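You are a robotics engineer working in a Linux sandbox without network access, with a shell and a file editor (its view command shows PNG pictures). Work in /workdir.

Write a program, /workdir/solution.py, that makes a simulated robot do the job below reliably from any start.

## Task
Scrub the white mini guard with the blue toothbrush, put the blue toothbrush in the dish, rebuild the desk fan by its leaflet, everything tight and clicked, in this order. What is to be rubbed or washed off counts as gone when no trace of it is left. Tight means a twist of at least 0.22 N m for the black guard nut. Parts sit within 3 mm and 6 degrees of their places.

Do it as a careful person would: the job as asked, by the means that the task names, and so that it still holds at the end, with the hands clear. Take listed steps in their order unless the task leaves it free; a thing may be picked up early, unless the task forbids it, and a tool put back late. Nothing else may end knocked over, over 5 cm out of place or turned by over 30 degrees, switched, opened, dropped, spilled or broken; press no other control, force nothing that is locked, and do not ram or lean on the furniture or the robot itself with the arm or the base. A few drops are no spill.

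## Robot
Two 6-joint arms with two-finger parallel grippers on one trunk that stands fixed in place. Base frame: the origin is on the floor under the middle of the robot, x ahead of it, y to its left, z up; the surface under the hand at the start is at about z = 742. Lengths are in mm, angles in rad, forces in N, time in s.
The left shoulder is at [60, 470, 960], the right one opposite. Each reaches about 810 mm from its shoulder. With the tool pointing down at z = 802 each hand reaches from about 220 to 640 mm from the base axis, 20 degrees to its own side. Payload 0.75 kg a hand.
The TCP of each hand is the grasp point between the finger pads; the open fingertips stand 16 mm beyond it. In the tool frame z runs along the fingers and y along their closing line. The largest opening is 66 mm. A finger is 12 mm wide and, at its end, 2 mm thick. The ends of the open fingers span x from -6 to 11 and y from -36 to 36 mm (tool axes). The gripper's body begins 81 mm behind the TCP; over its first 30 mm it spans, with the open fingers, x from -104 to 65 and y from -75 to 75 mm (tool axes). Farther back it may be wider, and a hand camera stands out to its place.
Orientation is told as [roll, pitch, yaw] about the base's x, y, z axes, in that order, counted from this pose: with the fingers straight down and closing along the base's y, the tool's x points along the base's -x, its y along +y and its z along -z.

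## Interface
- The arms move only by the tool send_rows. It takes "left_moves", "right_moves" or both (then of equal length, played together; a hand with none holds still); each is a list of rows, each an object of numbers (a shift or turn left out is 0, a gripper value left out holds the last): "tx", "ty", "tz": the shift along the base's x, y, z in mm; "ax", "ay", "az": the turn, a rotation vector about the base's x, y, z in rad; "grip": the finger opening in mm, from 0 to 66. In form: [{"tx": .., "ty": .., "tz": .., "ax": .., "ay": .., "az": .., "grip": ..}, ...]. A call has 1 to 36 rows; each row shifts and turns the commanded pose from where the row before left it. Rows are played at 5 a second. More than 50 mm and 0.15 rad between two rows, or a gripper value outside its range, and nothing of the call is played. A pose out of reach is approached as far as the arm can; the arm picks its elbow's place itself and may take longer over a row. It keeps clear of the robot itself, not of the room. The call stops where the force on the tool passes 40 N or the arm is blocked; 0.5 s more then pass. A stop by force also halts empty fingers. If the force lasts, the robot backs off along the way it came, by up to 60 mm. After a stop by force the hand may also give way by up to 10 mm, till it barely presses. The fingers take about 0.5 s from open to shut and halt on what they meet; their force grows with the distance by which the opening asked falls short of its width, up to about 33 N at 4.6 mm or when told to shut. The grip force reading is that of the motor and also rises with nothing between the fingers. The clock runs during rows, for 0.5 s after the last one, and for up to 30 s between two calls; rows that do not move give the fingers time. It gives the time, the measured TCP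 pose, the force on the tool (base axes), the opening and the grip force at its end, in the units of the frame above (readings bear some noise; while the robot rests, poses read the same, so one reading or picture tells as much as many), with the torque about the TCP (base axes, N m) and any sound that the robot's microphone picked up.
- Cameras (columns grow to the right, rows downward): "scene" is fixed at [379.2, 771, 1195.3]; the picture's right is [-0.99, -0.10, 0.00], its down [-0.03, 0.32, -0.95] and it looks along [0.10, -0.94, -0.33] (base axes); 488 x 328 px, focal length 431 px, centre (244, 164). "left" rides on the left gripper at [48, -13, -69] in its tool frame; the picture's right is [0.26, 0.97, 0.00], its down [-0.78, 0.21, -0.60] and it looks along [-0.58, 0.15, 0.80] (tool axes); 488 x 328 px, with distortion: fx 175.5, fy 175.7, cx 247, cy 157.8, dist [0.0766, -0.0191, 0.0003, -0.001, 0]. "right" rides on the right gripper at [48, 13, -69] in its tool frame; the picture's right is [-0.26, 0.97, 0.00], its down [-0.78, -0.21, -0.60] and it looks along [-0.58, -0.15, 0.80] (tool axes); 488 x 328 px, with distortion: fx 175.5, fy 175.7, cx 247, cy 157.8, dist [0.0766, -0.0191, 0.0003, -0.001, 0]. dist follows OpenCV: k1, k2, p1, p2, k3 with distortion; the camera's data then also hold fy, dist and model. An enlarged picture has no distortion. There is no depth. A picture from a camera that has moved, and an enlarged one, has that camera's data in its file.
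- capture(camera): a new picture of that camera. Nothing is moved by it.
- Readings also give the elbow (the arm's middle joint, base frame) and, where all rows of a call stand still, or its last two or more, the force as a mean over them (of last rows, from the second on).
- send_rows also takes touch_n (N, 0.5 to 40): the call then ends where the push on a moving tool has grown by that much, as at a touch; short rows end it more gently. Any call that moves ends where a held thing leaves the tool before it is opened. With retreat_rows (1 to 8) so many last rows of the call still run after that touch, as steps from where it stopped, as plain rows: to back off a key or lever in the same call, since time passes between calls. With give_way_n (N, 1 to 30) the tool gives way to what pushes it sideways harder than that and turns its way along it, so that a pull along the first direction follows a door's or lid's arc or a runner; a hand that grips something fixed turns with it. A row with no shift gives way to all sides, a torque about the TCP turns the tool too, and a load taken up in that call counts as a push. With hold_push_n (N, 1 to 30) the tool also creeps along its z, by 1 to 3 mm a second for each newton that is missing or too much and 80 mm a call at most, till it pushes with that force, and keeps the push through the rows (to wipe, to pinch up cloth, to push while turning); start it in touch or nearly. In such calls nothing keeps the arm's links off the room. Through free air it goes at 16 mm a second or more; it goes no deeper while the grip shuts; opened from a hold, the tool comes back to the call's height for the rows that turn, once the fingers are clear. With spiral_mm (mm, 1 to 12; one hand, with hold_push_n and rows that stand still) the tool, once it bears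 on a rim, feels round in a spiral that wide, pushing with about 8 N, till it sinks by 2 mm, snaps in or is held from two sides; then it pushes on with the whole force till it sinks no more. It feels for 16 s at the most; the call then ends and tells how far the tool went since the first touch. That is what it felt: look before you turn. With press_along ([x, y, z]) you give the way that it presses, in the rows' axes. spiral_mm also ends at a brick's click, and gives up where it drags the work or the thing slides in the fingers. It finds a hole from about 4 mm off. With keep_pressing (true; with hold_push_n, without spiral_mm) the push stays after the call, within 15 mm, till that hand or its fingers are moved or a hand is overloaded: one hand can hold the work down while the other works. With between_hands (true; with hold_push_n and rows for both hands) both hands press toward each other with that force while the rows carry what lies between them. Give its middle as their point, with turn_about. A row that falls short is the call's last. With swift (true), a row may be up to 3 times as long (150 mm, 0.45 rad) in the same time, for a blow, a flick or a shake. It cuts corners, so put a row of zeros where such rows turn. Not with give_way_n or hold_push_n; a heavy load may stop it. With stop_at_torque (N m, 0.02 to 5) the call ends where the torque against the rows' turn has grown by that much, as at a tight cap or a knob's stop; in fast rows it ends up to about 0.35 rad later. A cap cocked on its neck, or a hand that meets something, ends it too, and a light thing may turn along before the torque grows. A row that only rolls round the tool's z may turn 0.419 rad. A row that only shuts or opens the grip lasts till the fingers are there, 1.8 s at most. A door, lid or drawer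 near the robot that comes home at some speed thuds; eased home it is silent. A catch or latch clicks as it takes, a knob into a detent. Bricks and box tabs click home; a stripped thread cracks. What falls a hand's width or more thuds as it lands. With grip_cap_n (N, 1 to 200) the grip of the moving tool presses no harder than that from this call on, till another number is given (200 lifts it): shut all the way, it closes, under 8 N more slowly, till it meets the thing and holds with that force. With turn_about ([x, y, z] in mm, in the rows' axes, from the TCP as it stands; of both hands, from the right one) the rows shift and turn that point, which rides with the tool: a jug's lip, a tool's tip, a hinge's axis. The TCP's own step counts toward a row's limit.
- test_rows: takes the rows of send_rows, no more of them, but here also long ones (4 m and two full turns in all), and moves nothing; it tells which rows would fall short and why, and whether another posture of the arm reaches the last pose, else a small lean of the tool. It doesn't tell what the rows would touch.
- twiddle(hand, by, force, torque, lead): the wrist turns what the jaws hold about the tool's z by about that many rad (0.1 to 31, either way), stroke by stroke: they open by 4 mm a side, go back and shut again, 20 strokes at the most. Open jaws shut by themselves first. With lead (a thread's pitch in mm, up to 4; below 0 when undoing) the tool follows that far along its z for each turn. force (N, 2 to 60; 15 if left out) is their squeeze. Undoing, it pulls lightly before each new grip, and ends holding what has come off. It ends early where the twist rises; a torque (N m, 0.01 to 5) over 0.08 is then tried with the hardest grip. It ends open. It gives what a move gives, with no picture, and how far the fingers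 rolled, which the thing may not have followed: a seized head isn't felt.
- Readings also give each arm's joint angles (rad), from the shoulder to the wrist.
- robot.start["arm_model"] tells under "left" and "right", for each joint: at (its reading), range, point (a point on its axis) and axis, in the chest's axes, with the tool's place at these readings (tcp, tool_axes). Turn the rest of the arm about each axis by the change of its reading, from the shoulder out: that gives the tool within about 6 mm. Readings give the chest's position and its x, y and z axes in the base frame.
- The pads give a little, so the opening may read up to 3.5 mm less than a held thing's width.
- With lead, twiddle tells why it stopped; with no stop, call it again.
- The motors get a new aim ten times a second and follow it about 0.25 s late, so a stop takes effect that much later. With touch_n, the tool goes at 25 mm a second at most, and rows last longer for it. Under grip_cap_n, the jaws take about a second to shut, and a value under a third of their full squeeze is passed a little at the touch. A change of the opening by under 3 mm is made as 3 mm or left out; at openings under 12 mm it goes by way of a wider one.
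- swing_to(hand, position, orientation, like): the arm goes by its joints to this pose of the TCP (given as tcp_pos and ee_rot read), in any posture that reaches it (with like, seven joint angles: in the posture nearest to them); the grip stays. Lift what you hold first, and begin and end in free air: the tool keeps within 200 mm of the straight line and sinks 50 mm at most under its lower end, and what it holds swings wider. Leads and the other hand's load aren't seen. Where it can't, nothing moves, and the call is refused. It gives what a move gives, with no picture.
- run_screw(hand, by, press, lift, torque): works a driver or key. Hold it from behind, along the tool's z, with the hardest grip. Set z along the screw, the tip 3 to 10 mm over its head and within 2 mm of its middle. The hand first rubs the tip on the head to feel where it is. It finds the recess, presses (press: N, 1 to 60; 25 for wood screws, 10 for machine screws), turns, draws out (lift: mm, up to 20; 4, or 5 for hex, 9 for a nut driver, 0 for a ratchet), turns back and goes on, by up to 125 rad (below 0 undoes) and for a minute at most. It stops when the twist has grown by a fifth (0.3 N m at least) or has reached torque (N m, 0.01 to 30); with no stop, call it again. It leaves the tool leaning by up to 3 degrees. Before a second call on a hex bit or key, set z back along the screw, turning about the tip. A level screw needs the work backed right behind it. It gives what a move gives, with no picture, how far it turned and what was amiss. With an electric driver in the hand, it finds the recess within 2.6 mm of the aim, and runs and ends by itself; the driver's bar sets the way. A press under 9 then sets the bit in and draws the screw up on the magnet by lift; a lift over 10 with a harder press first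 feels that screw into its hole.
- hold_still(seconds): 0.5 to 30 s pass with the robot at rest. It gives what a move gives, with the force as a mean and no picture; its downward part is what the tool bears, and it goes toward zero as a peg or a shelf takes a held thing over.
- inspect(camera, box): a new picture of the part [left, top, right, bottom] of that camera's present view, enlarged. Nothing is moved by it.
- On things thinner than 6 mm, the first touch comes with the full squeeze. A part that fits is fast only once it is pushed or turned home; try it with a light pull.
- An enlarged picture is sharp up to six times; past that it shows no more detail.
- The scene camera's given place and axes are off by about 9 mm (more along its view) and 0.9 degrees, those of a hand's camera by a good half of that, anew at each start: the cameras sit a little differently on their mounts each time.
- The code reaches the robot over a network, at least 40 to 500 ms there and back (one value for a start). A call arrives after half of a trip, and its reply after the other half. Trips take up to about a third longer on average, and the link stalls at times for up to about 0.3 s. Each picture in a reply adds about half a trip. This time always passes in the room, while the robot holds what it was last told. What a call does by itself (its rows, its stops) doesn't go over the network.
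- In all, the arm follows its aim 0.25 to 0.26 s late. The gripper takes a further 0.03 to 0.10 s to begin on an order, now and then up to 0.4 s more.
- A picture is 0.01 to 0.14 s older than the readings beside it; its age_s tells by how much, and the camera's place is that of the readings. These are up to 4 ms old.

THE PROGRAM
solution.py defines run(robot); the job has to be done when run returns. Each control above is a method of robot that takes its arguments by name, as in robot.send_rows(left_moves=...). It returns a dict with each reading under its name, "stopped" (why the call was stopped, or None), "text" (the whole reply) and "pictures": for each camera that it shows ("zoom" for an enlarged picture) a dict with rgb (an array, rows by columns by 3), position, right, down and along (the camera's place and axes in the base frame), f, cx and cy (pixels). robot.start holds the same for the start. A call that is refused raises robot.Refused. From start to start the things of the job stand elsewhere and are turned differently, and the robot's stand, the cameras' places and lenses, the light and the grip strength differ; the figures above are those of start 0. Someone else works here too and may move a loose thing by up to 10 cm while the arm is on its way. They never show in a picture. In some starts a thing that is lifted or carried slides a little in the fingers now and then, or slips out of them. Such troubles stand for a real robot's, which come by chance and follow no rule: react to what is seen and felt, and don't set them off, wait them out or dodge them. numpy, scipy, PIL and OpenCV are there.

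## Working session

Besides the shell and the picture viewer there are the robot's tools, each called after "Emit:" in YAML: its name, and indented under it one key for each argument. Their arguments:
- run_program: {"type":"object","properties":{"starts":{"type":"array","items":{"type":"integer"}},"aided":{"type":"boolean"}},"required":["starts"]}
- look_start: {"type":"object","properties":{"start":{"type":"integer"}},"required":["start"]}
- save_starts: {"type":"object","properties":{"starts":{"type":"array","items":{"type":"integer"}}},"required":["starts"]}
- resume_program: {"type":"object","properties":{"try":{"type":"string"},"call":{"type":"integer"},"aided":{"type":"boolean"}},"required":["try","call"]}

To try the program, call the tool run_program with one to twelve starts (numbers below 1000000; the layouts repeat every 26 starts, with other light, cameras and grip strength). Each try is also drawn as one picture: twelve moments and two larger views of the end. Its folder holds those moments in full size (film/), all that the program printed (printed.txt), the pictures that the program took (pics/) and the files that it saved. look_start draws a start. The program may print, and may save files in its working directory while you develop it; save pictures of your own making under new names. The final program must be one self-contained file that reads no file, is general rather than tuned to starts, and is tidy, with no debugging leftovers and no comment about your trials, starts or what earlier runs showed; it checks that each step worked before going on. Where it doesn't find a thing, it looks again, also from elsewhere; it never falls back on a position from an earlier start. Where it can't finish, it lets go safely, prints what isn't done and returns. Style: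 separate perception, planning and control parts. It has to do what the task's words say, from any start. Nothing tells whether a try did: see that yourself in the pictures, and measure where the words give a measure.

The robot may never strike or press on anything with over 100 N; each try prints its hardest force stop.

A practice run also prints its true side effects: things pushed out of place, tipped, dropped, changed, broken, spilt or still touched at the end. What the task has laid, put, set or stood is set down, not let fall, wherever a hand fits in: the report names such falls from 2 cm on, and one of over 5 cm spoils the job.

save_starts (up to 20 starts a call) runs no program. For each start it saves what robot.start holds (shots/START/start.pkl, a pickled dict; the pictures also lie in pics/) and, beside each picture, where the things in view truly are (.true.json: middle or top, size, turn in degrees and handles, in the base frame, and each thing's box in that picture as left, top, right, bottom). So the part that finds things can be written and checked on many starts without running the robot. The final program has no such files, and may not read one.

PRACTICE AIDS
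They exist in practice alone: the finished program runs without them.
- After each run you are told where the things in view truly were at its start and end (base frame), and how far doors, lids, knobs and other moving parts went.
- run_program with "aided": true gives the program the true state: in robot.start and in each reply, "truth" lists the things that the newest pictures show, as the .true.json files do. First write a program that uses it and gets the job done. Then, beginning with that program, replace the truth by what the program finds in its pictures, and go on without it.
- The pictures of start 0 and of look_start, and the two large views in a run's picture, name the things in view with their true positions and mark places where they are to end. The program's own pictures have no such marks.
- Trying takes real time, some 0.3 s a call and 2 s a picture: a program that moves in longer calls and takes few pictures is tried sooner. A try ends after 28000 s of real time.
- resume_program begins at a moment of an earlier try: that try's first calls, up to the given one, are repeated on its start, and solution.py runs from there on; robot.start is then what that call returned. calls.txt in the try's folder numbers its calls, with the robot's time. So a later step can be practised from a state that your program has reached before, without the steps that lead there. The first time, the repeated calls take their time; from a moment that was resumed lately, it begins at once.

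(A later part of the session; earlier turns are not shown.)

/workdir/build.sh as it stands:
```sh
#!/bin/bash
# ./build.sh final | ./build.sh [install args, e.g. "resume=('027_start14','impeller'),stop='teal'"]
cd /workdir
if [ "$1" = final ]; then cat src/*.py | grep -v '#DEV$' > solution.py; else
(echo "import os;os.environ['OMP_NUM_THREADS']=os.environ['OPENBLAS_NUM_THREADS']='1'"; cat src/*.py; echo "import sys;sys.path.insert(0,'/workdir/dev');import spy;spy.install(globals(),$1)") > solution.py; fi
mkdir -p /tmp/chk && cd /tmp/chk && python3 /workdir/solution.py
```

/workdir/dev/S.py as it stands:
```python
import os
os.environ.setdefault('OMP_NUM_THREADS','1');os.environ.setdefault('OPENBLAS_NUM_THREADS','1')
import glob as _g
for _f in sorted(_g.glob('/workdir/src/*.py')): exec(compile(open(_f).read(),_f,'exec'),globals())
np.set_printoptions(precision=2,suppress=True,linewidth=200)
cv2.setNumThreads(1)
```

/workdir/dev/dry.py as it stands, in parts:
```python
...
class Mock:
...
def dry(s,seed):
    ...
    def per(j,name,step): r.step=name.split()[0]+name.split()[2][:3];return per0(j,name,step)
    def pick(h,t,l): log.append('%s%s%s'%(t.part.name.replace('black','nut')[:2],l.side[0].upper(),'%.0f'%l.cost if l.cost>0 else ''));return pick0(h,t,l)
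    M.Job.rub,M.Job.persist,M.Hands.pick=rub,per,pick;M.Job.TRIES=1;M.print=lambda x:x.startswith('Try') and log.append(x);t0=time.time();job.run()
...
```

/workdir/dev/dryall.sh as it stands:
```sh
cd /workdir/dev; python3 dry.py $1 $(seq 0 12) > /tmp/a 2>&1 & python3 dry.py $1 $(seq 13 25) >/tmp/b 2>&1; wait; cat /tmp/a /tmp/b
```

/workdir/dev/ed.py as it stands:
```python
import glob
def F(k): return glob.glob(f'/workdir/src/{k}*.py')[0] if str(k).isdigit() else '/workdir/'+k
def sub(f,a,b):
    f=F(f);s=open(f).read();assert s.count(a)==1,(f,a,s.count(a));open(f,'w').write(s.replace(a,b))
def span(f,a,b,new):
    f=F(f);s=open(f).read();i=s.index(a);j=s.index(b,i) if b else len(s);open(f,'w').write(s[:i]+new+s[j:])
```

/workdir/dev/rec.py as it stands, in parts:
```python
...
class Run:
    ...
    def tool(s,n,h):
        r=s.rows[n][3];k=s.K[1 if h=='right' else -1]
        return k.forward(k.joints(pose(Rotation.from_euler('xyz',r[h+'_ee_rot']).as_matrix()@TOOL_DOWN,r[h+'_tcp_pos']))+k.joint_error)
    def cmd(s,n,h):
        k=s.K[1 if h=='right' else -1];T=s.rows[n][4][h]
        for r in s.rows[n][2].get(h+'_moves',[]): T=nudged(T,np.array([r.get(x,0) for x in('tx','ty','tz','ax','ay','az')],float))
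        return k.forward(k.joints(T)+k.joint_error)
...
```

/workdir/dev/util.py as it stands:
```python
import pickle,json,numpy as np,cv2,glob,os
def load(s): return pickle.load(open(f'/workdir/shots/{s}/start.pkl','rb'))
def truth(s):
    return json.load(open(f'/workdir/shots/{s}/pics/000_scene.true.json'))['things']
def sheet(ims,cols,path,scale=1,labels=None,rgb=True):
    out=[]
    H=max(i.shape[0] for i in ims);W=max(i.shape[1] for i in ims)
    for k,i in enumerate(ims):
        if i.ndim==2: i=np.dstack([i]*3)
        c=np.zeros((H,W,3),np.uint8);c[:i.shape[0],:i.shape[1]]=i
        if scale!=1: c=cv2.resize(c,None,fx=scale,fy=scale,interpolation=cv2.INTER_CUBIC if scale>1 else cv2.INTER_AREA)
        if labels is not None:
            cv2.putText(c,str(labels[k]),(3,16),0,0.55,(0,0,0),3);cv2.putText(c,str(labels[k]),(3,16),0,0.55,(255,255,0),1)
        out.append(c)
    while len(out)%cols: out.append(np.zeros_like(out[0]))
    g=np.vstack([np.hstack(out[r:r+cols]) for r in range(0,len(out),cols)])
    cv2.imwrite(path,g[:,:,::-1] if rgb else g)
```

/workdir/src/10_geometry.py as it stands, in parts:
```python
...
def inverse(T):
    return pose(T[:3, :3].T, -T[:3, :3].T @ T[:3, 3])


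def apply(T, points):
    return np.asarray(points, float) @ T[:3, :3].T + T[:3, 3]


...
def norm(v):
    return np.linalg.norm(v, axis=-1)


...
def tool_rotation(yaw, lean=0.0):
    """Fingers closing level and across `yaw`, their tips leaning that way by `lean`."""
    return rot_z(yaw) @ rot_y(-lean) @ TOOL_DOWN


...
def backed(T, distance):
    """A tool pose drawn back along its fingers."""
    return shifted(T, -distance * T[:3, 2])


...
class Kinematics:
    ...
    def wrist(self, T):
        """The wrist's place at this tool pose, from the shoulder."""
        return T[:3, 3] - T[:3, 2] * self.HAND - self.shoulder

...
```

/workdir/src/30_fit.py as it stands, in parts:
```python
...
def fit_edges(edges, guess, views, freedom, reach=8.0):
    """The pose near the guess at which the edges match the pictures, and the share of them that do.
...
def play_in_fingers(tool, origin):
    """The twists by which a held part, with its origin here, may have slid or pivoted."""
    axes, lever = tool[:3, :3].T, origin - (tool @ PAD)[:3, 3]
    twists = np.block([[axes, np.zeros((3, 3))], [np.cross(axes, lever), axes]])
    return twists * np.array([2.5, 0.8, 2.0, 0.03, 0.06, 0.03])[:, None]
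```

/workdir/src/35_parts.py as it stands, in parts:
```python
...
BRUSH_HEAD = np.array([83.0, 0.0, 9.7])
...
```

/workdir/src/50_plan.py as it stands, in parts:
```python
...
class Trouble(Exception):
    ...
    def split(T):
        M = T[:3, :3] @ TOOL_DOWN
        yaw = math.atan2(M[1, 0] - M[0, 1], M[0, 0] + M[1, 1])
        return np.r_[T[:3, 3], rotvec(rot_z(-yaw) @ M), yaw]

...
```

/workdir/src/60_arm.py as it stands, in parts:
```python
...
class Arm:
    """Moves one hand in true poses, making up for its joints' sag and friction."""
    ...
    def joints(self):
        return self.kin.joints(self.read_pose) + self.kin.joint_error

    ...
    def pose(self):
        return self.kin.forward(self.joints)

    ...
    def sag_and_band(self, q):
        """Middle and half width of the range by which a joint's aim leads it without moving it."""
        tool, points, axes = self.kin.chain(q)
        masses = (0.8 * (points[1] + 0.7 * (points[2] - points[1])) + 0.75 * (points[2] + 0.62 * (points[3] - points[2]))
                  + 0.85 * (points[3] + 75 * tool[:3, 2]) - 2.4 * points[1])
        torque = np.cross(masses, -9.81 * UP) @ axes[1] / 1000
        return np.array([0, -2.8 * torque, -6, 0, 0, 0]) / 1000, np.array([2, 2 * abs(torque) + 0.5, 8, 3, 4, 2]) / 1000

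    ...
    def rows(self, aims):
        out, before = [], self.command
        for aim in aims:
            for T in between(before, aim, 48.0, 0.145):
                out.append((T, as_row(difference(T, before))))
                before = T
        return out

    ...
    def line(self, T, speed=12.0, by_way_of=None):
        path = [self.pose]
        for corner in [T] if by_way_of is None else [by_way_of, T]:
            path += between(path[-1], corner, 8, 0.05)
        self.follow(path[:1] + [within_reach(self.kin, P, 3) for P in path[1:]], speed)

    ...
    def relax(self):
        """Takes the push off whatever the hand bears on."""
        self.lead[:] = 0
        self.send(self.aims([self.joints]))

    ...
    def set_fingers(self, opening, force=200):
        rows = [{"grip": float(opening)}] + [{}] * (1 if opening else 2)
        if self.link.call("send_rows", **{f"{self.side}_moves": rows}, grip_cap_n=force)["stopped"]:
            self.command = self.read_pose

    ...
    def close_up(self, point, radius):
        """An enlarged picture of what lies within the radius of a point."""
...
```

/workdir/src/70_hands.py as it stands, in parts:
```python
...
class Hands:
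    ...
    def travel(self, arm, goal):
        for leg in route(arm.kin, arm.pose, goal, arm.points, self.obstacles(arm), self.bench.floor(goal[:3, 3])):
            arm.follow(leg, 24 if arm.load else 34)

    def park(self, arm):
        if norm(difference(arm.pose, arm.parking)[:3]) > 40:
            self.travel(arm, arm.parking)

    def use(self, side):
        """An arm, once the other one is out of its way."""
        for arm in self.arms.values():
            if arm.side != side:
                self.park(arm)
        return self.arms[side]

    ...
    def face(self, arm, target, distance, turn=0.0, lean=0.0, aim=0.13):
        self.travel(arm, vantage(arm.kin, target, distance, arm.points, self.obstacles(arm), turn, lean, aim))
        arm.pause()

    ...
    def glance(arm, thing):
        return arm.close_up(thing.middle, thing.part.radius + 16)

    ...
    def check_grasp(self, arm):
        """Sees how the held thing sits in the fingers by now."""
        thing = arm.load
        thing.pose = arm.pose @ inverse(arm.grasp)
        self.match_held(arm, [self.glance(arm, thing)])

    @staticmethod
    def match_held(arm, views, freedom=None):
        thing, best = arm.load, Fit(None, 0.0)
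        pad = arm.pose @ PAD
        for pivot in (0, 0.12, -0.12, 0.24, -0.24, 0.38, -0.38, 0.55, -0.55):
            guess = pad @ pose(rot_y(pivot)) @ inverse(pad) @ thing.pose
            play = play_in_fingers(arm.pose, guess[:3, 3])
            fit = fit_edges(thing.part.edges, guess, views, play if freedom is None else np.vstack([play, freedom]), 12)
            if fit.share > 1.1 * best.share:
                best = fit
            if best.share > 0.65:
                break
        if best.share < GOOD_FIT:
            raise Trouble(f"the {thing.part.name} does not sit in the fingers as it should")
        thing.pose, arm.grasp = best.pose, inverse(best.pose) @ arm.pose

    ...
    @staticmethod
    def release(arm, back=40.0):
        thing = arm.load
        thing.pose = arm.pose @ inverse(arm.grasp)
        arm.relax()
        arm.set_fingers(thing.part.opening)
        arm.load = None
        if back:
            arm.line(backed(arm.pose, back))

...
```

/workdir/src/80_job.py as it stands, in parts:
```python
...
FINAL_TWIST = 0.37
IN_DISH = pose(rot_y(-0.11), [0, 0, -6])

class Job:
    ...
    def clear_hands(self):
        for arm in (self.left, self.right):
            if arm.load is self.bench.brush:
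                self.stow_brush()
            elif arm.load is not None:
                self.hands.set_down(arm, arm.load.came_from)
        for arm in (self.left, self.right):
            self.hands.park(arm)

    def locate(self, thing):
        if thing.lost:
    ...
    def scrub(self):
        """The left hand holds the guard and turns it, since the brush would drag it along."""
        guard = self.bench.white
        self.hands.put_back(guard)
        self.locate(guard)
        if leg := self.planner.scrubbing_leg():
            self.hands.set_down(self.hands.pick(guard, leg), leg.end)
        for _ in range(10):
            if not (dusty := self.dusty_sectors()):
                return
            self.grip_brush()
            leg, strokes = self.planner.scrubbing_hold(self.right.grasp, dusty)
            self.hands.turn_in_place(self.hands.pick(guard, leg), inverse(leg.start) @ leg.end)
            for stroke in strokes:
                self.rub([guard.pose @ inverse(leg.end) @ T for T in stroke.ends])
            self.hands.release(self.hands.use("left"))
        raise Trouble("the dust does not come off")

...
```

```bash
cd /workdir/dev && python3 - <<'E'
from ed import *
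span(70,"    def release(arm, back","    def pick(",'''    def release(arm, place=None):
        """Lets go of a thing that rests at a known place, or else just where the hand has it."""
        thing = arm.load
        thing.pose = arm.pose @ inverse(arm.grasp) if place is None else place
        arm.relax()
        arm.set_fingers(thing.part.opening)
        arm.load = None
        arm.line(backed(arm.pose, 40))

''')
sub(70,'''        thing = arm.load
        self.release(arm)
        thing.pose = place
''','''        self.release(arm, place)
''')
sub(80,'self.hands.release(self.hands.use("left"))','self.hands.release(self.hands.use("left"), guard.pose)')
E
bash dryall.sh | cut -c1-260
```

```text
0 blR3 wwwwwworR10 orR10 whR0 nuL10 nuR0 yeL11 yeR0 teR2 orR2 orR2  906s/16
1 whL0 blR4 wwwworR13 orL11 whR1 nuL3 yeL2 teR4 orR6 orR3 {'l:limit:clickfar': (0.9, 1.2, 0.3, 0.0, 1.6, -2.1)} 874s/14
2 whL0 blR5 wwwworR14 orR10 whR0 nuL3 yeL2 teR5 orR6 orR2 {'l:limit:clickfar': (0.9, 1.2, 0.3, 0.0, 1.6, -2.1)} 862s/13
3 whL0 blR9 wwworL22 orR11 whL0 nuL1 yeL2 teR9 orL20 orR13 orR3 {'r:white:mounttea': -3, 'l:teal:clickfar': -6, 'l:limit:clickfar': (0.8, 1.1, 0.3, -0.0, 1.8, -2.2), 'l:white:clickfar': 0} 879s/16
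4 whL0 blR11 wwwworL21 whR0 nuL2 yeL1 teR5 orL20 orR13 orL4 {'r:white:scrubwhi': 3, 'l:teal:clickfar': -6, 'l:limit:clickfar': (0.8, 1.1, 0.3, -0.0, 1.8, -2.2), 'l:white:clickfar': 0} 879s/17
5 blR3 wwwwwwwnuR33 orR10 orR11 whR0 nuR0 yeL13 yeR0 teR2 orR2 orR2  927s/15
6 whL0 blR5 wwworR15 orR11 whL0 nuL3 yeL2 teR6 orR6 orR2 {'l:limit:clickfar': (0.9, 1.2, 0.3, 0.0, 1.6, -2.1)} 837s/13
7 whL0 blR6 wwworR15 orR15 whR0 nuL8 nuR0 yeL13 yeR0 teR6 orR4 orR2 {'r:white:mounttea': -3, 'l:limit:clickfar': (0.9, 0.1, 2.5, -3.1, 0.3, 1.0)} 883s/14
8 whL0 blR3 wwwworR10 orR18 whL0 nuL4 yeL2 teR1 orR2 orR2  841s/16
9 whL0 blR5 wwworR14 orR11 whR1 nuL3 yeL2 teR4 orR6 orR2 {'l:limit:clickfar': (0.9, 1.2, 0.3, 0.0, 1.6, -2.1)} 838s/14
10 whL0 blR3 wwwwwworR10 whR0 nuL10 nuR0 yeL12 yeR0 teR2 orL10 orR2 orR2 {'r:white:scrubwhi': 0} 935s/16
11 whL0 blR3 wwwwnuR22 orR10 whR0 nuR0 yeL2 teR1 orL11 orR2 orR2  864s/17
12 whL0 blR5 wwwworR15 orL14 whL0 nuL3 yeL2 teR4 orR6 orL6 {'l:limit:clickfar': (0.9, 1.2, 0.3, 0.0, 1.6, -2.1)} 873s/14
13 blR3 wwwworR10 orR10 whR0 nuL4 yeL2 teR1 orR2 orR2  814s/16
14 whL0 blR3 wwwwwworR12 orR11 whR0 nuL9 nuR0 yeL11 yeR0 teR2 orR2 orR2  936s/16
15 whL0 blR3 wwwwwworR10 whR0 nuL4 yeL2 teR1 orR2 orL9  870s/14
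16 blR3 wwwwwnuR22 orR11 whR0 nuR0 yeL2 teR1 orR2 orR5 {'l:limit:scrubwhi': (1.1, 1.3, 0.3, -0.3, 1.9, 0.7)} 832s/15
17 whL0 blR14 wwwworL21 orL11 whR0 nuL2 yeL2 teR9 orL20 orR13 orL4 {'r:white:mounttea': -3, 'l:teal:clickfar': -6, 'l:limit:clickfar': (0.8, 1.1, 0.3, -0.0, 1.8, -2.2), 'l:white:clickfar': 0} 876s/18
18 blR3 wwwwwworR10 orR10 whR0 nuL9 nuR0 yeL12 yeR1 teR2 orR2 orR2 {'l:fix:scrubwhi': -1} 901s/15
19 whL0 blR5 wwwworR10 whR0 nuL3 yeL2 teR4 orL16 orR6 orR2 {'l:limit:clickfar': (0.9, 1.2, 0.3, 0.0, 1.6, -2.1)} 874s/14
20 blR3 wwwwwworR19 whR0 nuL4 yeL2 teR1 orL10 orR2 orR2 {'r:motor:clearsma': 3} 873s/17
21 whL0 blR6 wwwworR22 whL0 nuL3 yeL2 teR4 orL15 orR6 orR2 {'l:limit:clickfar': (0.9, 1.2, 0.3, 0.0, 1.6, -2.1)} 902s/14
22 whL0 blR3 wwwwwnuR22 orR10 whR0 nuR0 yeL5 teR1 orL10 orR2 orR2 {'l:fix:scrubwhi': 0} 899s/17
23 whL0 blR4 wwwworR13 orR11 whR0 nuL3 yeL2 teR4 orR6 orR2 {'l:limit:clickfar': (0.9, 1.2, 0.3, 0.0, 1.6, -2.1)} 869s/14
24 whL0 blR6 wwwworL13 whL0 nuL3 yeL2 teR4 orL14 orR6 orR3 {'l:limit:clickfar': (0.9, 1.2, 0.3, 0.0, 1.6, -2.1)} 891s/14
25 whL0 blR5 wwworR13 orR12 whR1 nuL3 yeL2 teR4 orR6 orR3 {'l:limit:clickfar': (0.9, 1.2, 0.3, 0.0, 1.6, -2.1)} 836s/14
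```

```bash
cd /workdir && ./build.sh
```

```text
(no output)
```

Emit:
run_program:
  starts: [40,28,43]

```text
start 40: the program ran to its end; ended at 176 s after 146 calls; force stops 0; side effects: sf brush is still touched; picture: runs/039_start40/film.png
truly, at the start (base frame, mm): blue toothbrush middle [474.0, -308.0, 759.0], turned -179.0 degrees; white mini guard middle [372.0, 59.0, 769.0], turned -15.0 degrees; dish top [325.0, -221.0, 746.0], turned -90.0 degrees; teal front guard middle [675.0, -211.0, 765.0], turned -180.0 degrees; black guard nut middle [643.0, 171.0, 749.0], turned -83.0 degrees; yellow impeller middle [624.0, 33.0, 762.0], turned 115.0 degrees; orange rim cap middle [529.0, -155.0, 750.0], turned 61.0 degrees; orange rim cap middle [405.0, -120.0, 750.0], turned -88.0 degrees; dish middle [325.0, -221.0, 748.0], turned -90.0 degrees; brass thumb nut middle [315.0, 250.0, 749.0], turned 90.0 degrees; yellow shaft cap middle [368.0, 251.0, 753.0], turned 90.0 degrees; brass thumb nut middle [315.0, 302.0, 749.0], turned 90.0 degrees; brush rest middle [445.0, -308.0, 752.0], turned -89.0 degrees; white thermal fuse middle [368.0, 306.0, 754.0], turned -90.0 degrees; front motor shield middle [450.0, 281.0, 756.0], turned -90.0 degrees; brass thumb nut middle [315.0, 354.0, 749.0], turned 90.0 degrees
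truly, at the end (base frame, mm): blue toothbrush middle [376.0, -453.0, 980.0], turned 0.0 degrees; white mini guard middle [399.0, 90.0, 769.0], turned -15.0 degrees; dish top [325.0, -221.0, 746.0], turned -90.0 degrees; teal front guard middle [675.0, -211.0, 765.0], turned -180.0 degrees; black guard nut middle [643.0, 171.0, 749.0], turned -83.0 degrees; yellow impeller middle [624.0, 33.0, 762.0], turned 115.0 degrees; orange rim cap middle [529.0, -155.0, 750.0], turned 61.0 degrees; orange rim cap middle [405.0, -120.0, 750.0], turned -88.0 degrees; yellow shaft cap middle [368.0, 251.0, 753.0], turned 90.0 degrees; brass thumb nut middle [315.0, 250.0, 749.0], turned 90.0 degrees; front motor shield middle [450.0, 281.0, 756.0], turned -90.0 degrees; rotor middle [565.0, 271.0, 820.0], turned 90.0 degrees; white thermal fuse middle [368.0, 306.0, 754.0], turned -90.0 degrees; drilled block middle [565.0, 271.0, 764.0], turned 90.0 degrees; brass thumb nut middle [315.0, 302.0, 749.0], turned 90.0 degrees; brown plug middle [475.0, -579.0, 770.0], turned 90.0 degrees

start 28: the program ran to its end; ended at 205 s after 143 calls; force stops 0; side effects: sf brush is still touched; picture: runs/039_start28/film.png
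truly, at the start (base frame, mm): blue toothbrush middle [479.0, -236.0, 759.0], turned -180.0 degrees; white mini guard middle [441.0, 175.0, 769.0], turned -84.0 degrees; dish top [325.0, -121.0, 746.0], turned -90.0 degrees; teal front guard middle [670.0, -91.0, 765.0], turned -179.0 degrees; black guard nut middle [650.0, 290.0, 749.0], turned -80.0 degrees; yellow impeller middle [692.0, 153.0, 762.0], turned -89.0 degrees; orange rim cap middle [394.0, 3.0, 750.0], turned 143.0 degrees; orange rim cap middle [511.0, -188.0, 750.0], turned 8.0 degrees; dish middle [325.0, -121.0, 748.0], turned -90.0 degrees; yellow shaft cap middle [368.0, 351.0, 753.0], turned 90.0 degrees; brass thumb nut middle [315.0, 350.0, 749.0], turned 90.0 degrees; brush rest middle [450.0, -236.0, 752.0], turned -90.0 degrees; white thermal fuse middle [368.0, 406.0, 754.0], turned -90.0 degrees; front motor shield middle [450.0, 381.0, 756.0], turned -90.0 degrees; brass thumb nut middle [315.0, 402.0, 749.0], turned 90.0 degrees; rotor middle [565.0, 371.0, 820.0], turned 90.0 degrees
truly, at the end (base frame, mm): blue toothbrush middle [383.0, -454.0, 987.0], turned 0.0 degrees; white mini guard middle [358.0, 148.0, 769.0], turned -84.0 degrees; dish top [325.0, -121.0, 746.0], turned -90.0 degrees; teal front guard middle [670.0, -91.0, 765.0], turned -179.0 degrees; black guard nut middle [650.0, 290.0, 749.0], turned -80.0 degrees; yellow impeller middle [692.0, 153.0, 762.0], turned -89.0 degrees; orange rim cap middle [394.0, 3.0, 750.0], turned 143.0 degrees; orange rim cap middle [511.0, -188.0, 750.0], turned 8.0 degrees; yellow shaft cap middle [368.0, 351.0, 753.0], turned 90.0 degrees; brass thumb nut middle [315.0, 350.0, 749.0], turned 90.0 degrees; front motor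 shield middle [450.0, 381.0, 756.0], turned -90.0 degrees; white thermal fuse middle [368.0, 406.0, 754.0], turned -90.0 degrees; brass thumb nut middle [315.0, 402.0, 749.0], turned 90.0 degrees; dish middle [325.0, -121.0, 748.0], turned -90.0 degrees; brown plug middle [511.0, -479.0, 770.0], turned 90.0 degrees; rotor middle [565.0, 371.0, 820.0], turned 90.0 degrees

start 43: the program ran to its end; ended at 156 s after 140 calls; force stops 0; side effects: sf brush is still touched; picture: runs/039_start43/film.png
truly, at the start (base frame, mm): blue toothbrush middle [536.0, -195.0, 759.0], turned 180.0 degrees; white mini guard middle [403.0, 223.0, 769.0], turned 101.0 degrees; dish top [325.0, -71.0, 746.0], turned -90.0 degrees; teal front guard middle [675.0, -61.0, 765.0], turned -180.0 degrees; black guard nut middle [585.0, 302.0, 749.0], turned 90.0 degrees; yellow impeller middle [687.0, 193.0, 762.0], turned 110.0 degrees; orange rim cap middle [473.0, 62.0, 750.0], turned -20.0 degrees; orange rim cap middle [405.0, 56.0, 750.0], turned -76.0 degrees; yellow shaft cap middle [368.0, 401.0, 753.0], turned 90.0 degrees; brown plug middle [475.0, -429.0, 770.0], turned 90.0 degrees; brass thumb nut middle [315.0, 400.0, 749.0], turned 90.0 degrees; brown plug middle [511.0, -429.0, 770.0], turned 90.0 degrees; front motor shield middle [450.0, 431.0, 756.0], turned -90.0 degrees; white thermal fuse middle [368.0, 456.0, 754.0], turned -90.0 degrees; rotor middle [565.0, 421.0, 820.0], turned 90.0 degrees; brass thumb nut middle [315.0, 452.0, 749.0], turned 90.0 degrees
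truly, at the end (base frame, mm): blue toothbrush middle [372.0, -448.0, 1012.0], turned 0.0 degrees; white mini guard middle [337.0, 179.0, 769.0], turned 101.0 degrees; dish top [325.0, -71.0, 746.0], turned -90.0 degrees; teal front guard middle [675.0, -61.0, 765.0], turned -180.0 degrees; black guard nut middle [585.0, 302.0, 749.0], turned 90.0 degrees; yellow impeller middle [687.0, 193.0, 762.0], turned 110.0 degrees; orange rim cap middle [473.0, 62.0, 750.0], turned -20.0 degrees; orange rim cap middle [405.0, 56.0, 750.0], turned -76.0 degrees; yellow shaft cap middle [368.0, 401.0, 753.0], turned 90.0 degrees; brass thumb nut middle [315.0, 400.0, 749.0], turned 90.0 degrees; brown plug middle [475.0, -429.0, 770.0], turned 90.0 degrees; dish middle [325.0, -71.0, 748.0], turned -90.0 degrees; front motor shield middle [450.0, 431.0, 756.0], turned -90.0 degrees; rotor middle [565.0, 421.0, 820.0], turned 90.0 degrees; brown lead middle [493.0, -336.0, 751.0]; drilled block middle [565.0, 421.0, 764.0], turned 90.0 degrees
```

```bash
cd /workdir; tail -n +14 runs/039_start40/trace.txt | grep -v take_stock | cut -c1-150 | head -28; for s in 28 43; do grep -m1 "fit blue check" runs/039_start$s/trace.txt; done; cd dev; N=$(grep -m1 "fit blue check" ../runs/039_start40/trace.txt | cut -d' ' -f1); M=$(grep -m1 "fit blue take " ../runs/039_start40/trace.txt | cut -d' ' -f1); W=560 C=2 python3 rec.py 039_start40 $M $N
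```

```text
74 89 ===== scrub the white guard cpu 17
74 89 pick white mini guard left cost 0 lean 0.43 [373.1  60.8 745.4] -> [400.   90.  745.4]
78 95   fit white pick 0.92 at [373.4  60.2 744.5] d 0.3 -0.6 -0.9 /5 -3 1
83 99   fit white take 0.91 at [373.6  60.2 744.2] d 0.2 -0.0 -0.2 /1 -1 0
89 105   settle 5 0.3 -0.1 -1.5 /1 -4 4
90 106   took 1.4
91 108 set_down
97 113   fit white check_grasp 0.90 at [394.4  94.8 764.3] d -5.3 4.8 -1.8 /-27 -42 -100
100 117   relax release [460.8 167.4 776.4] [-2.0, 1.2, 1.2] 0.07
107 125   fit white dusty_sectors 0.97 at [399.9  90.9 744.2] d -0.1 0.9 -1.2 /5 -8 -0
108 125   dust [ 9. 10. 10. 10. 10. 11. 12. 10.]
108 125 pick blue toothbrush right cost 3 lean 0.20 [ 478.6 -304.6  745.7] -> [ 327.8 -218.9  738.6]
113 139   fit blue pick 1.00 at [ 479.1 -305.2  745.7] d 0.5 -0.6 -0.0 /0 0 0
116 141   fit blue take 1.00 at [ 479.1 -305.3  745.7] d 0.1 -0.1 -0.0 /0 0 -3
121 146   settle 4 -0.6 0.1 -0.1 /3 4 7
122 148   took 10.8
126 157   fit blue check_grasp 0.00 at [ 376.8 -450.   967.4] d 0.0 0.0 0.0 /0 0 0
126 157   fit blue check_grasp 0.00 at [ 372.3 -450.   958.2] d 0.0 0.0 0.0 /0 0 0
126 157   fit blue check_grasp 0.00 at [ 380.1 -450.   977.1] d 0.0 0.0 0.0 /0 0 0
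126 157   fit blue check_grasp 0.00 at [ 366.7 -450.1  949.6] d 0.0 0.0 0.0 /0 0 0
126 157   fit blue check_grasp 0.00 at [ 382.3 -450.   987.1] d 0.0 0.0 0.0 /0 0 0
126 157   fit blue check_grasp 0.00 at [ 359.  -450.1  940.5] d 0.0 0.0 0.0 /0 0 0
126 157   fit blue check_grasp 0.00 at [ 383.3 -450.   999. ] d 0.0 0.0 0.0 /0 0 0
126 157   fit blue check_grasp 0.00 at [ 348.  -450.2  931. ] d 0.0 0.0 0.0 /0 0 0
126 157   fit blue check_grasp 0.00 at [ 382.2 -450.  1013.4] d 0.0 0.0 0.0 /0 0 0
126 157 !! Trying to scrub the white guard: the blue toothbrush does not sit in the fingers as it should.
126 157 recover
130 163   fit white dusty_sectors 0.97 at [399.9  91.  744. ] d -0.1 0.1 -0.2 /0 -2 -0
123 181   fit blue check_grasp 0.00 at [ 380.  -450.1  973.7] d 0.0 0.0 0.0 /0 0 0
120 140   fit blue check_grasp 0.00 at [ 380.2 -447.9  998. ] d 0.0 0.0 0.0 /0 0 0
```

View /workdir/v/a.png

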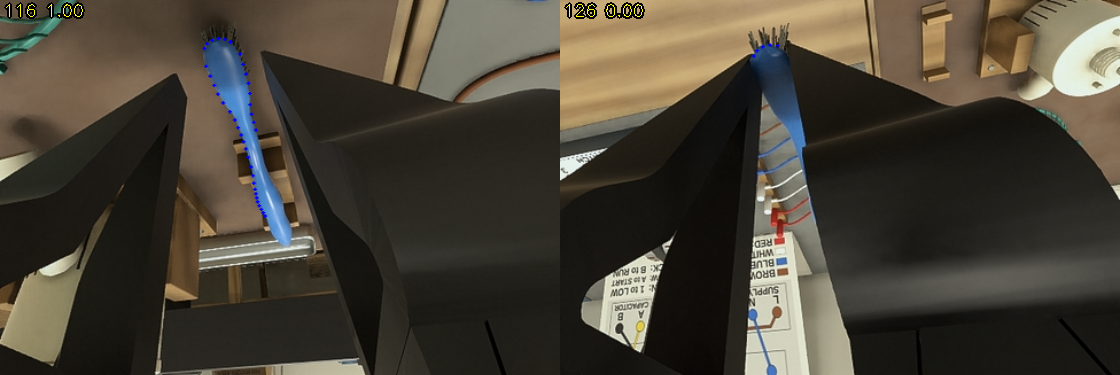

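```bash
cd /workdir/dev && python3 - <<'E'
from ed import *
sub(80,'''        self.hands.park(arm)
        self.hands.check_grasp(arm)
''','''        self.hands.travel(arm, SHOWING)
        brush.pose = arm.pose @ inverse(arm.grasp)
        self.hands.face(self.left, brush.middle, 330, 0.0, 0.9)
        brush.pose = arm.pose @ inverse(arm.grasp)
        self.hands.match_held(arm, [self.hands.glance(self.left, brush), arm.close_up(apply(brush.pose, BRUSH_HEAD), 30)])
''')
sub(80,"IN_DISH = pose(","SHOWING = pose(tool_rotation(0.6), [320, -190, 980])\nIN_DISH = pose(")
sub(70,"def match_held(arm, views, freedom=None):","def match_held(arm, views):")
sub(70,'''            play = play_in_fingers(arm.pose, guess[:3, 3])
            fit = fit_edges(thing.part.edges, guess, views, play if freedom is None else np.vstack([play, freedom]), 12)
''','''            fit = fit_edges(thing.part.edges, guess, views, play_in_fingers(arm.pose, guess[:3, 3]), 12)
''')
E
python3 dry.py 14 17 | cut -c1-200; cd ..; ./build.sh "troubles=3"
```

```text
14 whL0 blR3 wwwwwworR12 orR11 whR0 nuL9 nuR0 yeL11 yeR0 teR2 orR2 orR2  998s/16
17 whL0 blR14 wwwworL21 orL11 whR0 nuL2 yeL2 teR9 orL20 orR13 orL4 {'r:white:mounttea': -3, 'l:teal:clickfar': -6, 'l:limit:clickfar': (0.8, 1.1, 0.3, -0.0, 1.8, -2.2), 'l:white:clickfar': 0} 916s/18
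```

Emit:
run_program:
  starts: [40,43]

```text
start 40: the program ran to its end; ended at 822 s after 531 calls; force stops 0; side effects: sf rear is still touched; sf brush is still touched; picture: runs/040_start40/film.png
truly, at the start (base frame, mm): blue toothbrush middle [474.0, -308.0, 759.0], turned -179.0 degrees; white mini guard middle [372.0, 59.0, 769.0], turned -15.0 degrees; dish top [325.0, -221.0, 746.0], turned -90.0 degrees; teal front guard middle [675.0, -211.0, 765.0], turned -180.0 degrees; black guard nut middle [643.0, 171.0, 749.0], turned -83.0 degrees; yellow impeller middle [624.0, 33.0, 762.0], turned 115.0 degrees; orange rim cap middle [529.0, -155.0, 750.0], turned 61.0 degrees; orange rim cap middle [405.0, -120.0, 750.0], turned -88.0 degrees; dish middle [325.0, -221.0, 748.0], turned -90.0 degrees; brass thumb nut middle [315.0, 250.0, 749.0], turned 90.0 degrees; yellow shaft cap middle [368.0, 251.0, 753.0], turned 90.0 degrees; brass thumb nut middle [315.0, 302.0, 749.0], turned 90.0 degrees; brush rest middle [445.0, -308.0, 752.0], turned -89.0 degrees; white thermal fuse middle [368.0, 306.0, 754.0], turned -90.0 degrees; front motor shield middle [450.0, 281.0, 756.0], turned -90.0 degrees; brass thumb nut middle [315.0, 354.0, 749.0], turned 90.0 degrees
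truly, at the end (base frame, mm): blue toothbrush middle [374.0, -452.0, 968.0], turned 0.0 degrees; white mini guard middle [392.0, 55.0, 775.0], turned 88.0 degrees; dish top [325.0, -221.0, 746.0], turned -90.0 degrees; teal front guard middle [675.0, -211.0, 765.0], turned -180.0 degrees; black guard nut middle [643.0, 171.0, 749.0], turned -83.0 degrees; yellow impeller middle [624.0, 33.0, 762.0], turned 115.0 degrees; orange rim cap middle [529.0, -155.0, 750.0], turned 61.0 degrees; orange rim cap middle [405.0, -120.0, 750.0], turned -88.0 degrees; brass thumb nut middle [315.0, 250.0, 749.0], turned 90.0 degrees; yellow shaft cap middle [368.0, 251.0, 753.0], turned 90.0 degrees; brass thumb nut middle [315.0, 302.0, 749.0], turned 90.0 degrees; white thermal fuse middle [368.0, 306.0, 754.0], turned -90.0 degrees; front motor shield middle [450.0, 281.0, 756.0], turned -90.0 degrees; brass thumb nut middle [315.0, 354.0, 749.0], turned 90.0 degrees; black capacitor middle [377.0, 368.0, 757.0], turned -90.0 degrees; brass thumb nut middle [315.0, 406.0, 749.0], turned 90.0 degrees

start 43: the program ran to its end; ended at 1039 s after 741 calls; force stops 0; side effects: sf brush is still touched; picture: runs/040_start43/film.png
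truly, at the start (base frame, mm): blue toothbrush middle [536.0, -195.0, 759.0], turned 180.0 degrees; white mini guard middle [403.0, 223.0, 769.0], turned 101.0 degrees; dish top [325.0, -71.0, 746.0], turned -90.0 degrees; teal front guard middle [675.0, -61.0, 765.0], turned -180.0 degrees; black guard nut middle [585.0, 302.0, 749.0], turned 90.0 degrees; yellow impeller middle [687.0, 193.0, 762.0], turned 110.0 degrees; orange rim cap middle [473.0, 62.0, 750.0], turned -20.0 degrees; orange rim cap middle [405.0, 56.0, 750.0], turned -76.0 degrees; yellow shaft cap middle [368.0, 401.0, 753.0], turned 90.0 degrees; brown plug middle [475.0, -429.0, 770.0], turned 90.0 degrees; brass thumb nut middle [315.0, 400.0, 749.0], turned 90.0 degrees; brown plug middle [511.0, -429.0, 770.0], turned 90.0 degrees; front motor shield middle [450.0, 431.0, 756.0], turned -90.0 degrees; white thermal fuse middle [368.0, 456.0, 754.0], turned -90.0 degrees; rotor middle [565.0, 421.0, 820.0], turned 90.0 degrees; brass thumb nut middle [315.0, 452.0, 749.0], turned 90.0 degrees
truly, at the end (base frame, mm): blue toothbrush middle [365.0, -454.0, 959.0], turned 0.0 degrees; white mini guard middle [338.0, 180.0, 769.0], turned 84.0 degrees; teal front guard middle [675.0, -61.0, 765.0], turned -180.0 degrees; black guard nut middle [585.0, 302.0, 749.0], turned 90.0 degrees; yellow impeller middle [687.0, 193.0, 762.0], turned 110.0 degrees; orange rim cap middle [473.0, 62.0, 750.0], turned -20.0 degrees; orange rim cap middle [405.0, 56.0, 750.0], turned -76.0 degrees; dish middle [325.0, -71.0, 748.0], turned -90.0 degrees; yellow shaft cap middle [368.0, 401.0, 753.0], turned 90.0 degrees; brass thumb nut middle [315.0, 400.0, 749.0], turned 90.0 degrees; front motor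 shield middle [450.0, 431.0, 756.0], turned -90.0 degrees; rotor middle [565.0, 421.0, 820.0], turned 90.0 degrees; drilled block middle [565.0, 421.0, 764.0], turned 90.0 degrees; brush rest middle [507.0, -195.0, 752.0], turned -90.0 degrees; white thermal fuse middle [368.0, 456.0, 754.0], turned -90.0 degrees; brown lead middle [493.0, -336.0, 751.0]
```

```bash
cd /workdir; cat > dev/scr.py <<'E'
import sys,re,glob
for f in sorted(glob.glob(f'/workdir/runs/{sys.argv[1]}*/trace.txt')):
  print(f.split('/')[-2]);o=[]
  for l in open(f):
    w=l.split();B=[x.replace(',',' ').split() for x in re.findall(r'\[(.*?)\]',l)]
    if '   grasp' in l: o.append('g %s,%s,%s'%(B[0][0],B[0][2],w[-1]))
    elif '   rub' in l: o.append('| %.0f,%.0f,%s F%.0f t%s'%(float(B[0][0]),float(B[0][1]),B[0][2],float(B[1][2]),l.split('tilt ')[1][1:4]))
    elif ' dust [' in l or '!!' in l or '**' in l or 'CRASH' in l or '===== put' in l:
        print(*o,'=>',' '.join(l.replace('.','').replace('Trying to scrub the white guard','').split())[:110]);o=[]
        if '===== put' in l: break
E
python3 dev/scr.py 040
```

```text
040_start40
=> 104 121 dust [ 8 10 9 10 10 11 11 10]
g 1.6,1.8,0.19 | -0,-0,2.8 F2 t.35 | -1,1,2.7 F2 t.55 => 172 249 dust [10 10 6 3 8 10 11 12]
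g 1.5,1.7,0.21 | -0,2,1.2 F1 t.35 | -1,2,1. F1 t.45 => 219 342 dust [ 8 7 3 2 9 10 12 11]
g 1.5,1.4,0.29 | 1,1,1. F1 t.35 => 258 411 dust [ 8 2 2 2 8 12 12 12]
g 0.9,1.,0.32 | 1,-0,2. F0 t.35 => 300 482 dust [ 8 2 2 2 9 12 3 10]
g 1.,1.2,0.33 => 333 527 dust [10 3 3 2 8 10 2 12]
g 1.,1.4,0.33 => 356 557 !! : the white mini guard does not sit in the fingers as it should
=> 378 581 dust [ 9 3 3 2 8 10 2 12]
g 0.7,1.1,0.33 | 0,2,1.3 F0 t.35 => 419 651 dust [ 9 3 3 3 2 9 2 10]
g 0.5,1.,0.34 | -1,1,1.5 F1 t.35 => 462 727 dust [ 8 2 3 3 3 2 2 10]
g 0.7,0.8,0.35 => 485 762 !! : the white mini guard does not sit in the fingers as it should
=> 509 791 dust [ 8 2 3 3 3 2 2 10]
g 1.,1.1,0.35 => 531 822 !! : the white mini guard does not sit in the fingers as it should
040_start43
=> 103 108 dust [12 13 13 14 14 14 14 14]
g 0.3,4.,-0.17 => 132 156 !! : the white mini guard is not where it was
=> 185 213 dust [13 14 12 15 13 14 14 15]
g 0.4,3.9,-0.16 | 0,-4,-3.7 F-0 t.65 | 2,-3,-4. F0 t.55 | 0,-2,-4.6 F0 t.65 => 244 327 dust [13 14 13 14 13 4 14 15]
g -0.5,0.7,0.33 => 275 370 dust [13 15 14 15 14 4 14 14]
g 0.1,0.8,0.33 => 308 415 dust [12 14 13 15 14 4 14 14]
g 0.5,0.7,0.34 => 341 460 dust [13 15 14 14 13 4 14 14]
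g 0.6,0.6,0.34 | 0,0,-0.3 F1 t.35 => 385 542 dust [11 7 14 14 13 3 14 14]
g -1.9,0.9,0.48 => 397 565 !! : the blue toothbrush does not sit in the fingers as it should
=> 404 578 dust [11 7 14 14 13 4 13 15]
g -1.1,-0.3,0.39 => 436 623 dust [11 7 14 15 13 4 13 13]
g -0.9,-0.,0.38 => 472 670 dust [10 6 13 15 14 4 14 14]
g -1.,-0.,0.38 => 507 716 dust [11 7 14 14 13 4 14 14]
g -0.9,-0.3,0.39 => 540 763 dust [11 7 13 15 14 4 14 13]
g -1.1,-0.1,0.39 => 577 811 dust [11 7 13 14 14 4 14 15]
g -1.,-0.2,0.39 => 609 857 dust [11 7 14 15 13 4 13 15]
g -1.,-0.4,0.39 => 643 903 dust [11 6 14 15 13 4 14 14]
g -0.8,0.1,0.39 => 680 953 dust [11 6 14 14 13 4 14 15]
g -0.3,0.,0.40 => 711 997 dust [11 7 14 16 14 4 13 12]
g -0.1,-0.1,0.41 => 741 1039 !! : the dust does not come off
```

```bash
cd /workdir; awk '$1>=108 && $1<=132' runs/040_start43/trace.txt | cut -c1-130; echo; grep "fit white check_grasp\|took" runs/040_start40/trace.txt | awk '!s[$1]++' | sed 's/at \[.*\]//' | cut -c1-90 | paste - - | head -14; cd dev; W=400 C=3 python3 rec.py 040_start40 356 485 531
```

```text
108 122   fit blue pick 1.00 at [ 538.8 -194.6  742.6] d -0.4 0.2 0.0 /0 -0 -0
113 126   fit blue take 1.00 at [ 538.7 -194.7  742.7] d -0.2 -0.1 0.0 /0 0 -0
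119 131   settle 5 2.0 1.0 5.2 /7 -7 0
120 132   took 10.8
127 146   fit blue grip_brush 0.77 at [ 387.8 -145.5  963.3] d -1.4 -1.2 0.3 /4 9 -7
127 146    grasp [0.3 0.4 4. ] -0.17
127 146 pick white mini guard left cost -32 lean 0.65 [339.1 179.5 741.1] -> [339.1 179.5 741.1]
132 156   fit white pick 0.28 at [348.7 166.8 741.2] d 9.6 -12.7 0.2 /2 1 -5
132 156 !! Trying to scrub the white guard: the white mini guard is not where it was.
132 156 recover

88 105   took 1.6	94 110   fit white check_grasp 0.91  d -5.6 5.4 -2.3 /-20 -45 -96
121 147   took 10.8	144 183   took 1.4
147 189   fit white check_grasp 0.50  d -2.5 -6.0 -1.1 /24 2 -40	189 273   took 2.3
192 277   fit white check_grasp 0.74  d -3.1 2.0 -1.4 /39 -13 -11	237 368   took 2.3
240 371   fit white check_grasp 0.88  d -2.9 3.3 -2.0 /-22 17 23	274 434   took 1.8
277 436   fit white check_grasp 0.74  d -3.8 4.7 -0.3 /-10 -19 -68	320 509   took 1.8
323 514   fit white check_grasp 0.72  d -5.4 -5.1 -3.3 /58 11 -66	353 553   took 1.4
356 557   fit white check_grasp 0.20  d -0.7 5.9 -1.2 /-48 27 64	365 567   fit white check_grasp 0.87  d -5.1 4.6 -0.6 /-47 -14 94
398 606   took 1.6	401 610   fit white check_grasp 0.39  d 0.7 3.9 -3.0 /-30 19 30
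439 677   took 2.3	442 683   fit white check_grasp 0.92  d -5.1 -2.8 -1.7 /29 -6 -37
482 755   took 1.4	485 762   fit white check_grasp 0.35  d -5.0 -5.5 0.3 /24 -27 -45
494 775   fit white check_grasp 0.49  d 3.8 -3.9 0.5 /27 33 -31	528 816   took 1.4
531 822   fit white check_grasp 0.31  d -4.5 -7.5 -0.9 /33 0 -41	
```

View /workdir/v/a.png

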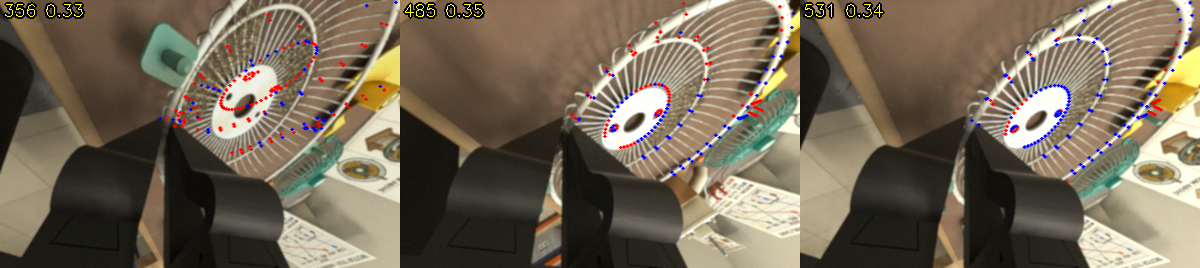

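```bash
cd /workdir/dev && cat > an33.py <<'E'
from rec import *
R=Run(sys.argv[1]);h=sys.argv[2];k=R.K[1 if h=='right' else -1]
class A: kin=k
np.set_printoptions(precision=0)
for n in range(int(sys.argv[3]),int(sys.argv[4])+1):
    if n in R.rows:
        T=R.tool(n,h);q=k.joints(T);C=R.cmd(n,h);sag,band=Arm.sag_and_band(A,q)
        print(n,'%.1f %.1f %.1f'%tuple(T[:3,3]),'w %.1f %.1f'%(norm(k.wrist(T)),norm(k.wrist(C))),'q',q*1e3,'lead',(k.joints(C)-q-sag)*1e3,R.rows[n][3][h+'_ft_force'])
print(sag*1e3,band*1e3,k.joint_error*1e3)
E
python3 an33.py 040_start43 right 109 121; cd ..; for r in 40 43; do grep settle runs/040_start$r/trace.txt | awk '{printf "%s:%s,%s,%s ",$4,$5,$6,$7}'; echo; done
```

```text
109 613.2 -192.8 785.4 w 588.5 590.0 q [  490.  1099.   676.   -83.  1214. -2623.] lead [ -5.  24. -16.   1.   3.  -6.] [-3.1, -2.3, 1.0]
110 614.1 -194.0 781.0 w 589.5 590.5 q [  488.  1114.   661.   -85.  1218. -2626.] lead [-5. 18. -8. -1.  2. -6.] [-6.2, -2.9, 0.9]
111 615.7 -194.4 786.2 w 590.3 590.6 q [  486.  1111.   650.   -86.  1230. -2628.] lead [ -4. -12.   2.   0.  -3.  -2.] [-0.1, 0.1, -1.2]
112 615.5 -194.4 783.7 w 590.1 589.6 q [  487.  1113.   654.   -86.  1224. -2627.] lead [ -3. -16.  12.   4.  -4.  -2.] [5.4, 3.6, -1.3]
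114 616.3 -193.4 769.8 w 591.4 591.9 q [  486.  1147.   634.   -81.  1212. -2629.] lead [-3. 17. -2. -1. -8. -1.] [-5.3, -2.9, 1.2]
115 617.0 -193.5 767.3 w 590.7 591.3 q [  486.  1146.   645.   -85.  1196. -2628.] lead [-6. 23. -3. -1.  4. -2.] [-0.3, -0.4, 0.5]
116 616.0 -194.6 765.6 w 590.5 591.4 q [  486.  1147.   648.   -86.  1198. -2624.] lead [-5. 23. -8. -2.  8. -5.] [-2.8, -1.7, 0.4]
117 615.6 -195.3 765.5 w 590.7 591.5 q [  485.  1148.   645.   -88.  1204. -2626.] lead [ -5. -15.  -7.   0.   5.  -6.] [2.6, 1.7, -1.9]
118 617.5 -194.3 769.9 w 590.7 591.7 q [  484.  1142.   644.   -84.  1200. -2629.] lead [ -4. -11.  -9.   0.   0.  -1.] [3.4, 1.6, -2.3]
119 618.6 -194.1 772.3 w 591.6 592.0 q [  483.  1144.   631.   -81.  1210. -2631.] lead [-3. 15. -0. -3. -2.  1.] [-4.8, -2.3, 0.0]
120 618.6 -194.0 772.2 w 591.6 592.0 q [  483.  1145.   630.   -81.  1210. -2632.] lead [-3. 15.  0. -3. -2.  2.] [-3.3, -1.5, 1.7]
121 618.8 -194.0 777.0 w 592.8 592.4 q [  483.  1145.   612.   -80.  1232. -2632.] lead [ -1. -20.  12.   0. -14.  -1.] [0.3, 1.1, -1.9]
[  0. -29.  -6.   0.   0.   0.] [ 2. 21.  8.  3.  4.  2.] [  6.   4.  -3. -10. -16.  -5.]
5:0.4,0.4,-0.1 5:1.3,0.3,1.2 5:-0.2,0.1,0.4 3:-0.0,-0.4,0.6 3:-0.0,-0.2,-0.4 0:-0.3,-0.1,0.4 5:0.5,-0.8,2.2 3:0.4,-0.1,0.5 3:0.0,0.4,-0.0 5:0.7,0.3,-0.4 5:-1.4,0.5,1.3 3:-0.1,0.3,0.5 
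3:0.5,0.1,0.4 5:2.0,1.0,5.2 5:1.4,1.1,0.3 4:0.3,0.5,-0.1 2:0.1,0.6,-0.5 5:0.1,0.1,0.6 3:-0.6,-0.2,-0.4 4:0.3,-0.3,0.6 2:-0.1,-0.1,0.1 5:1.0,-0.7,0.5 2:0.3,0.0,-0.6 2:-0.6,-0.2,-0.4 4:0.5,0.1,0.4 1:-0.3,0.0,0.7 3:-0.7,-0.2,-0.0 5:0.3,-0.2,0.8 1:0.1,-0.2,-0.0 5:-0.2,0.4,1.9 
```

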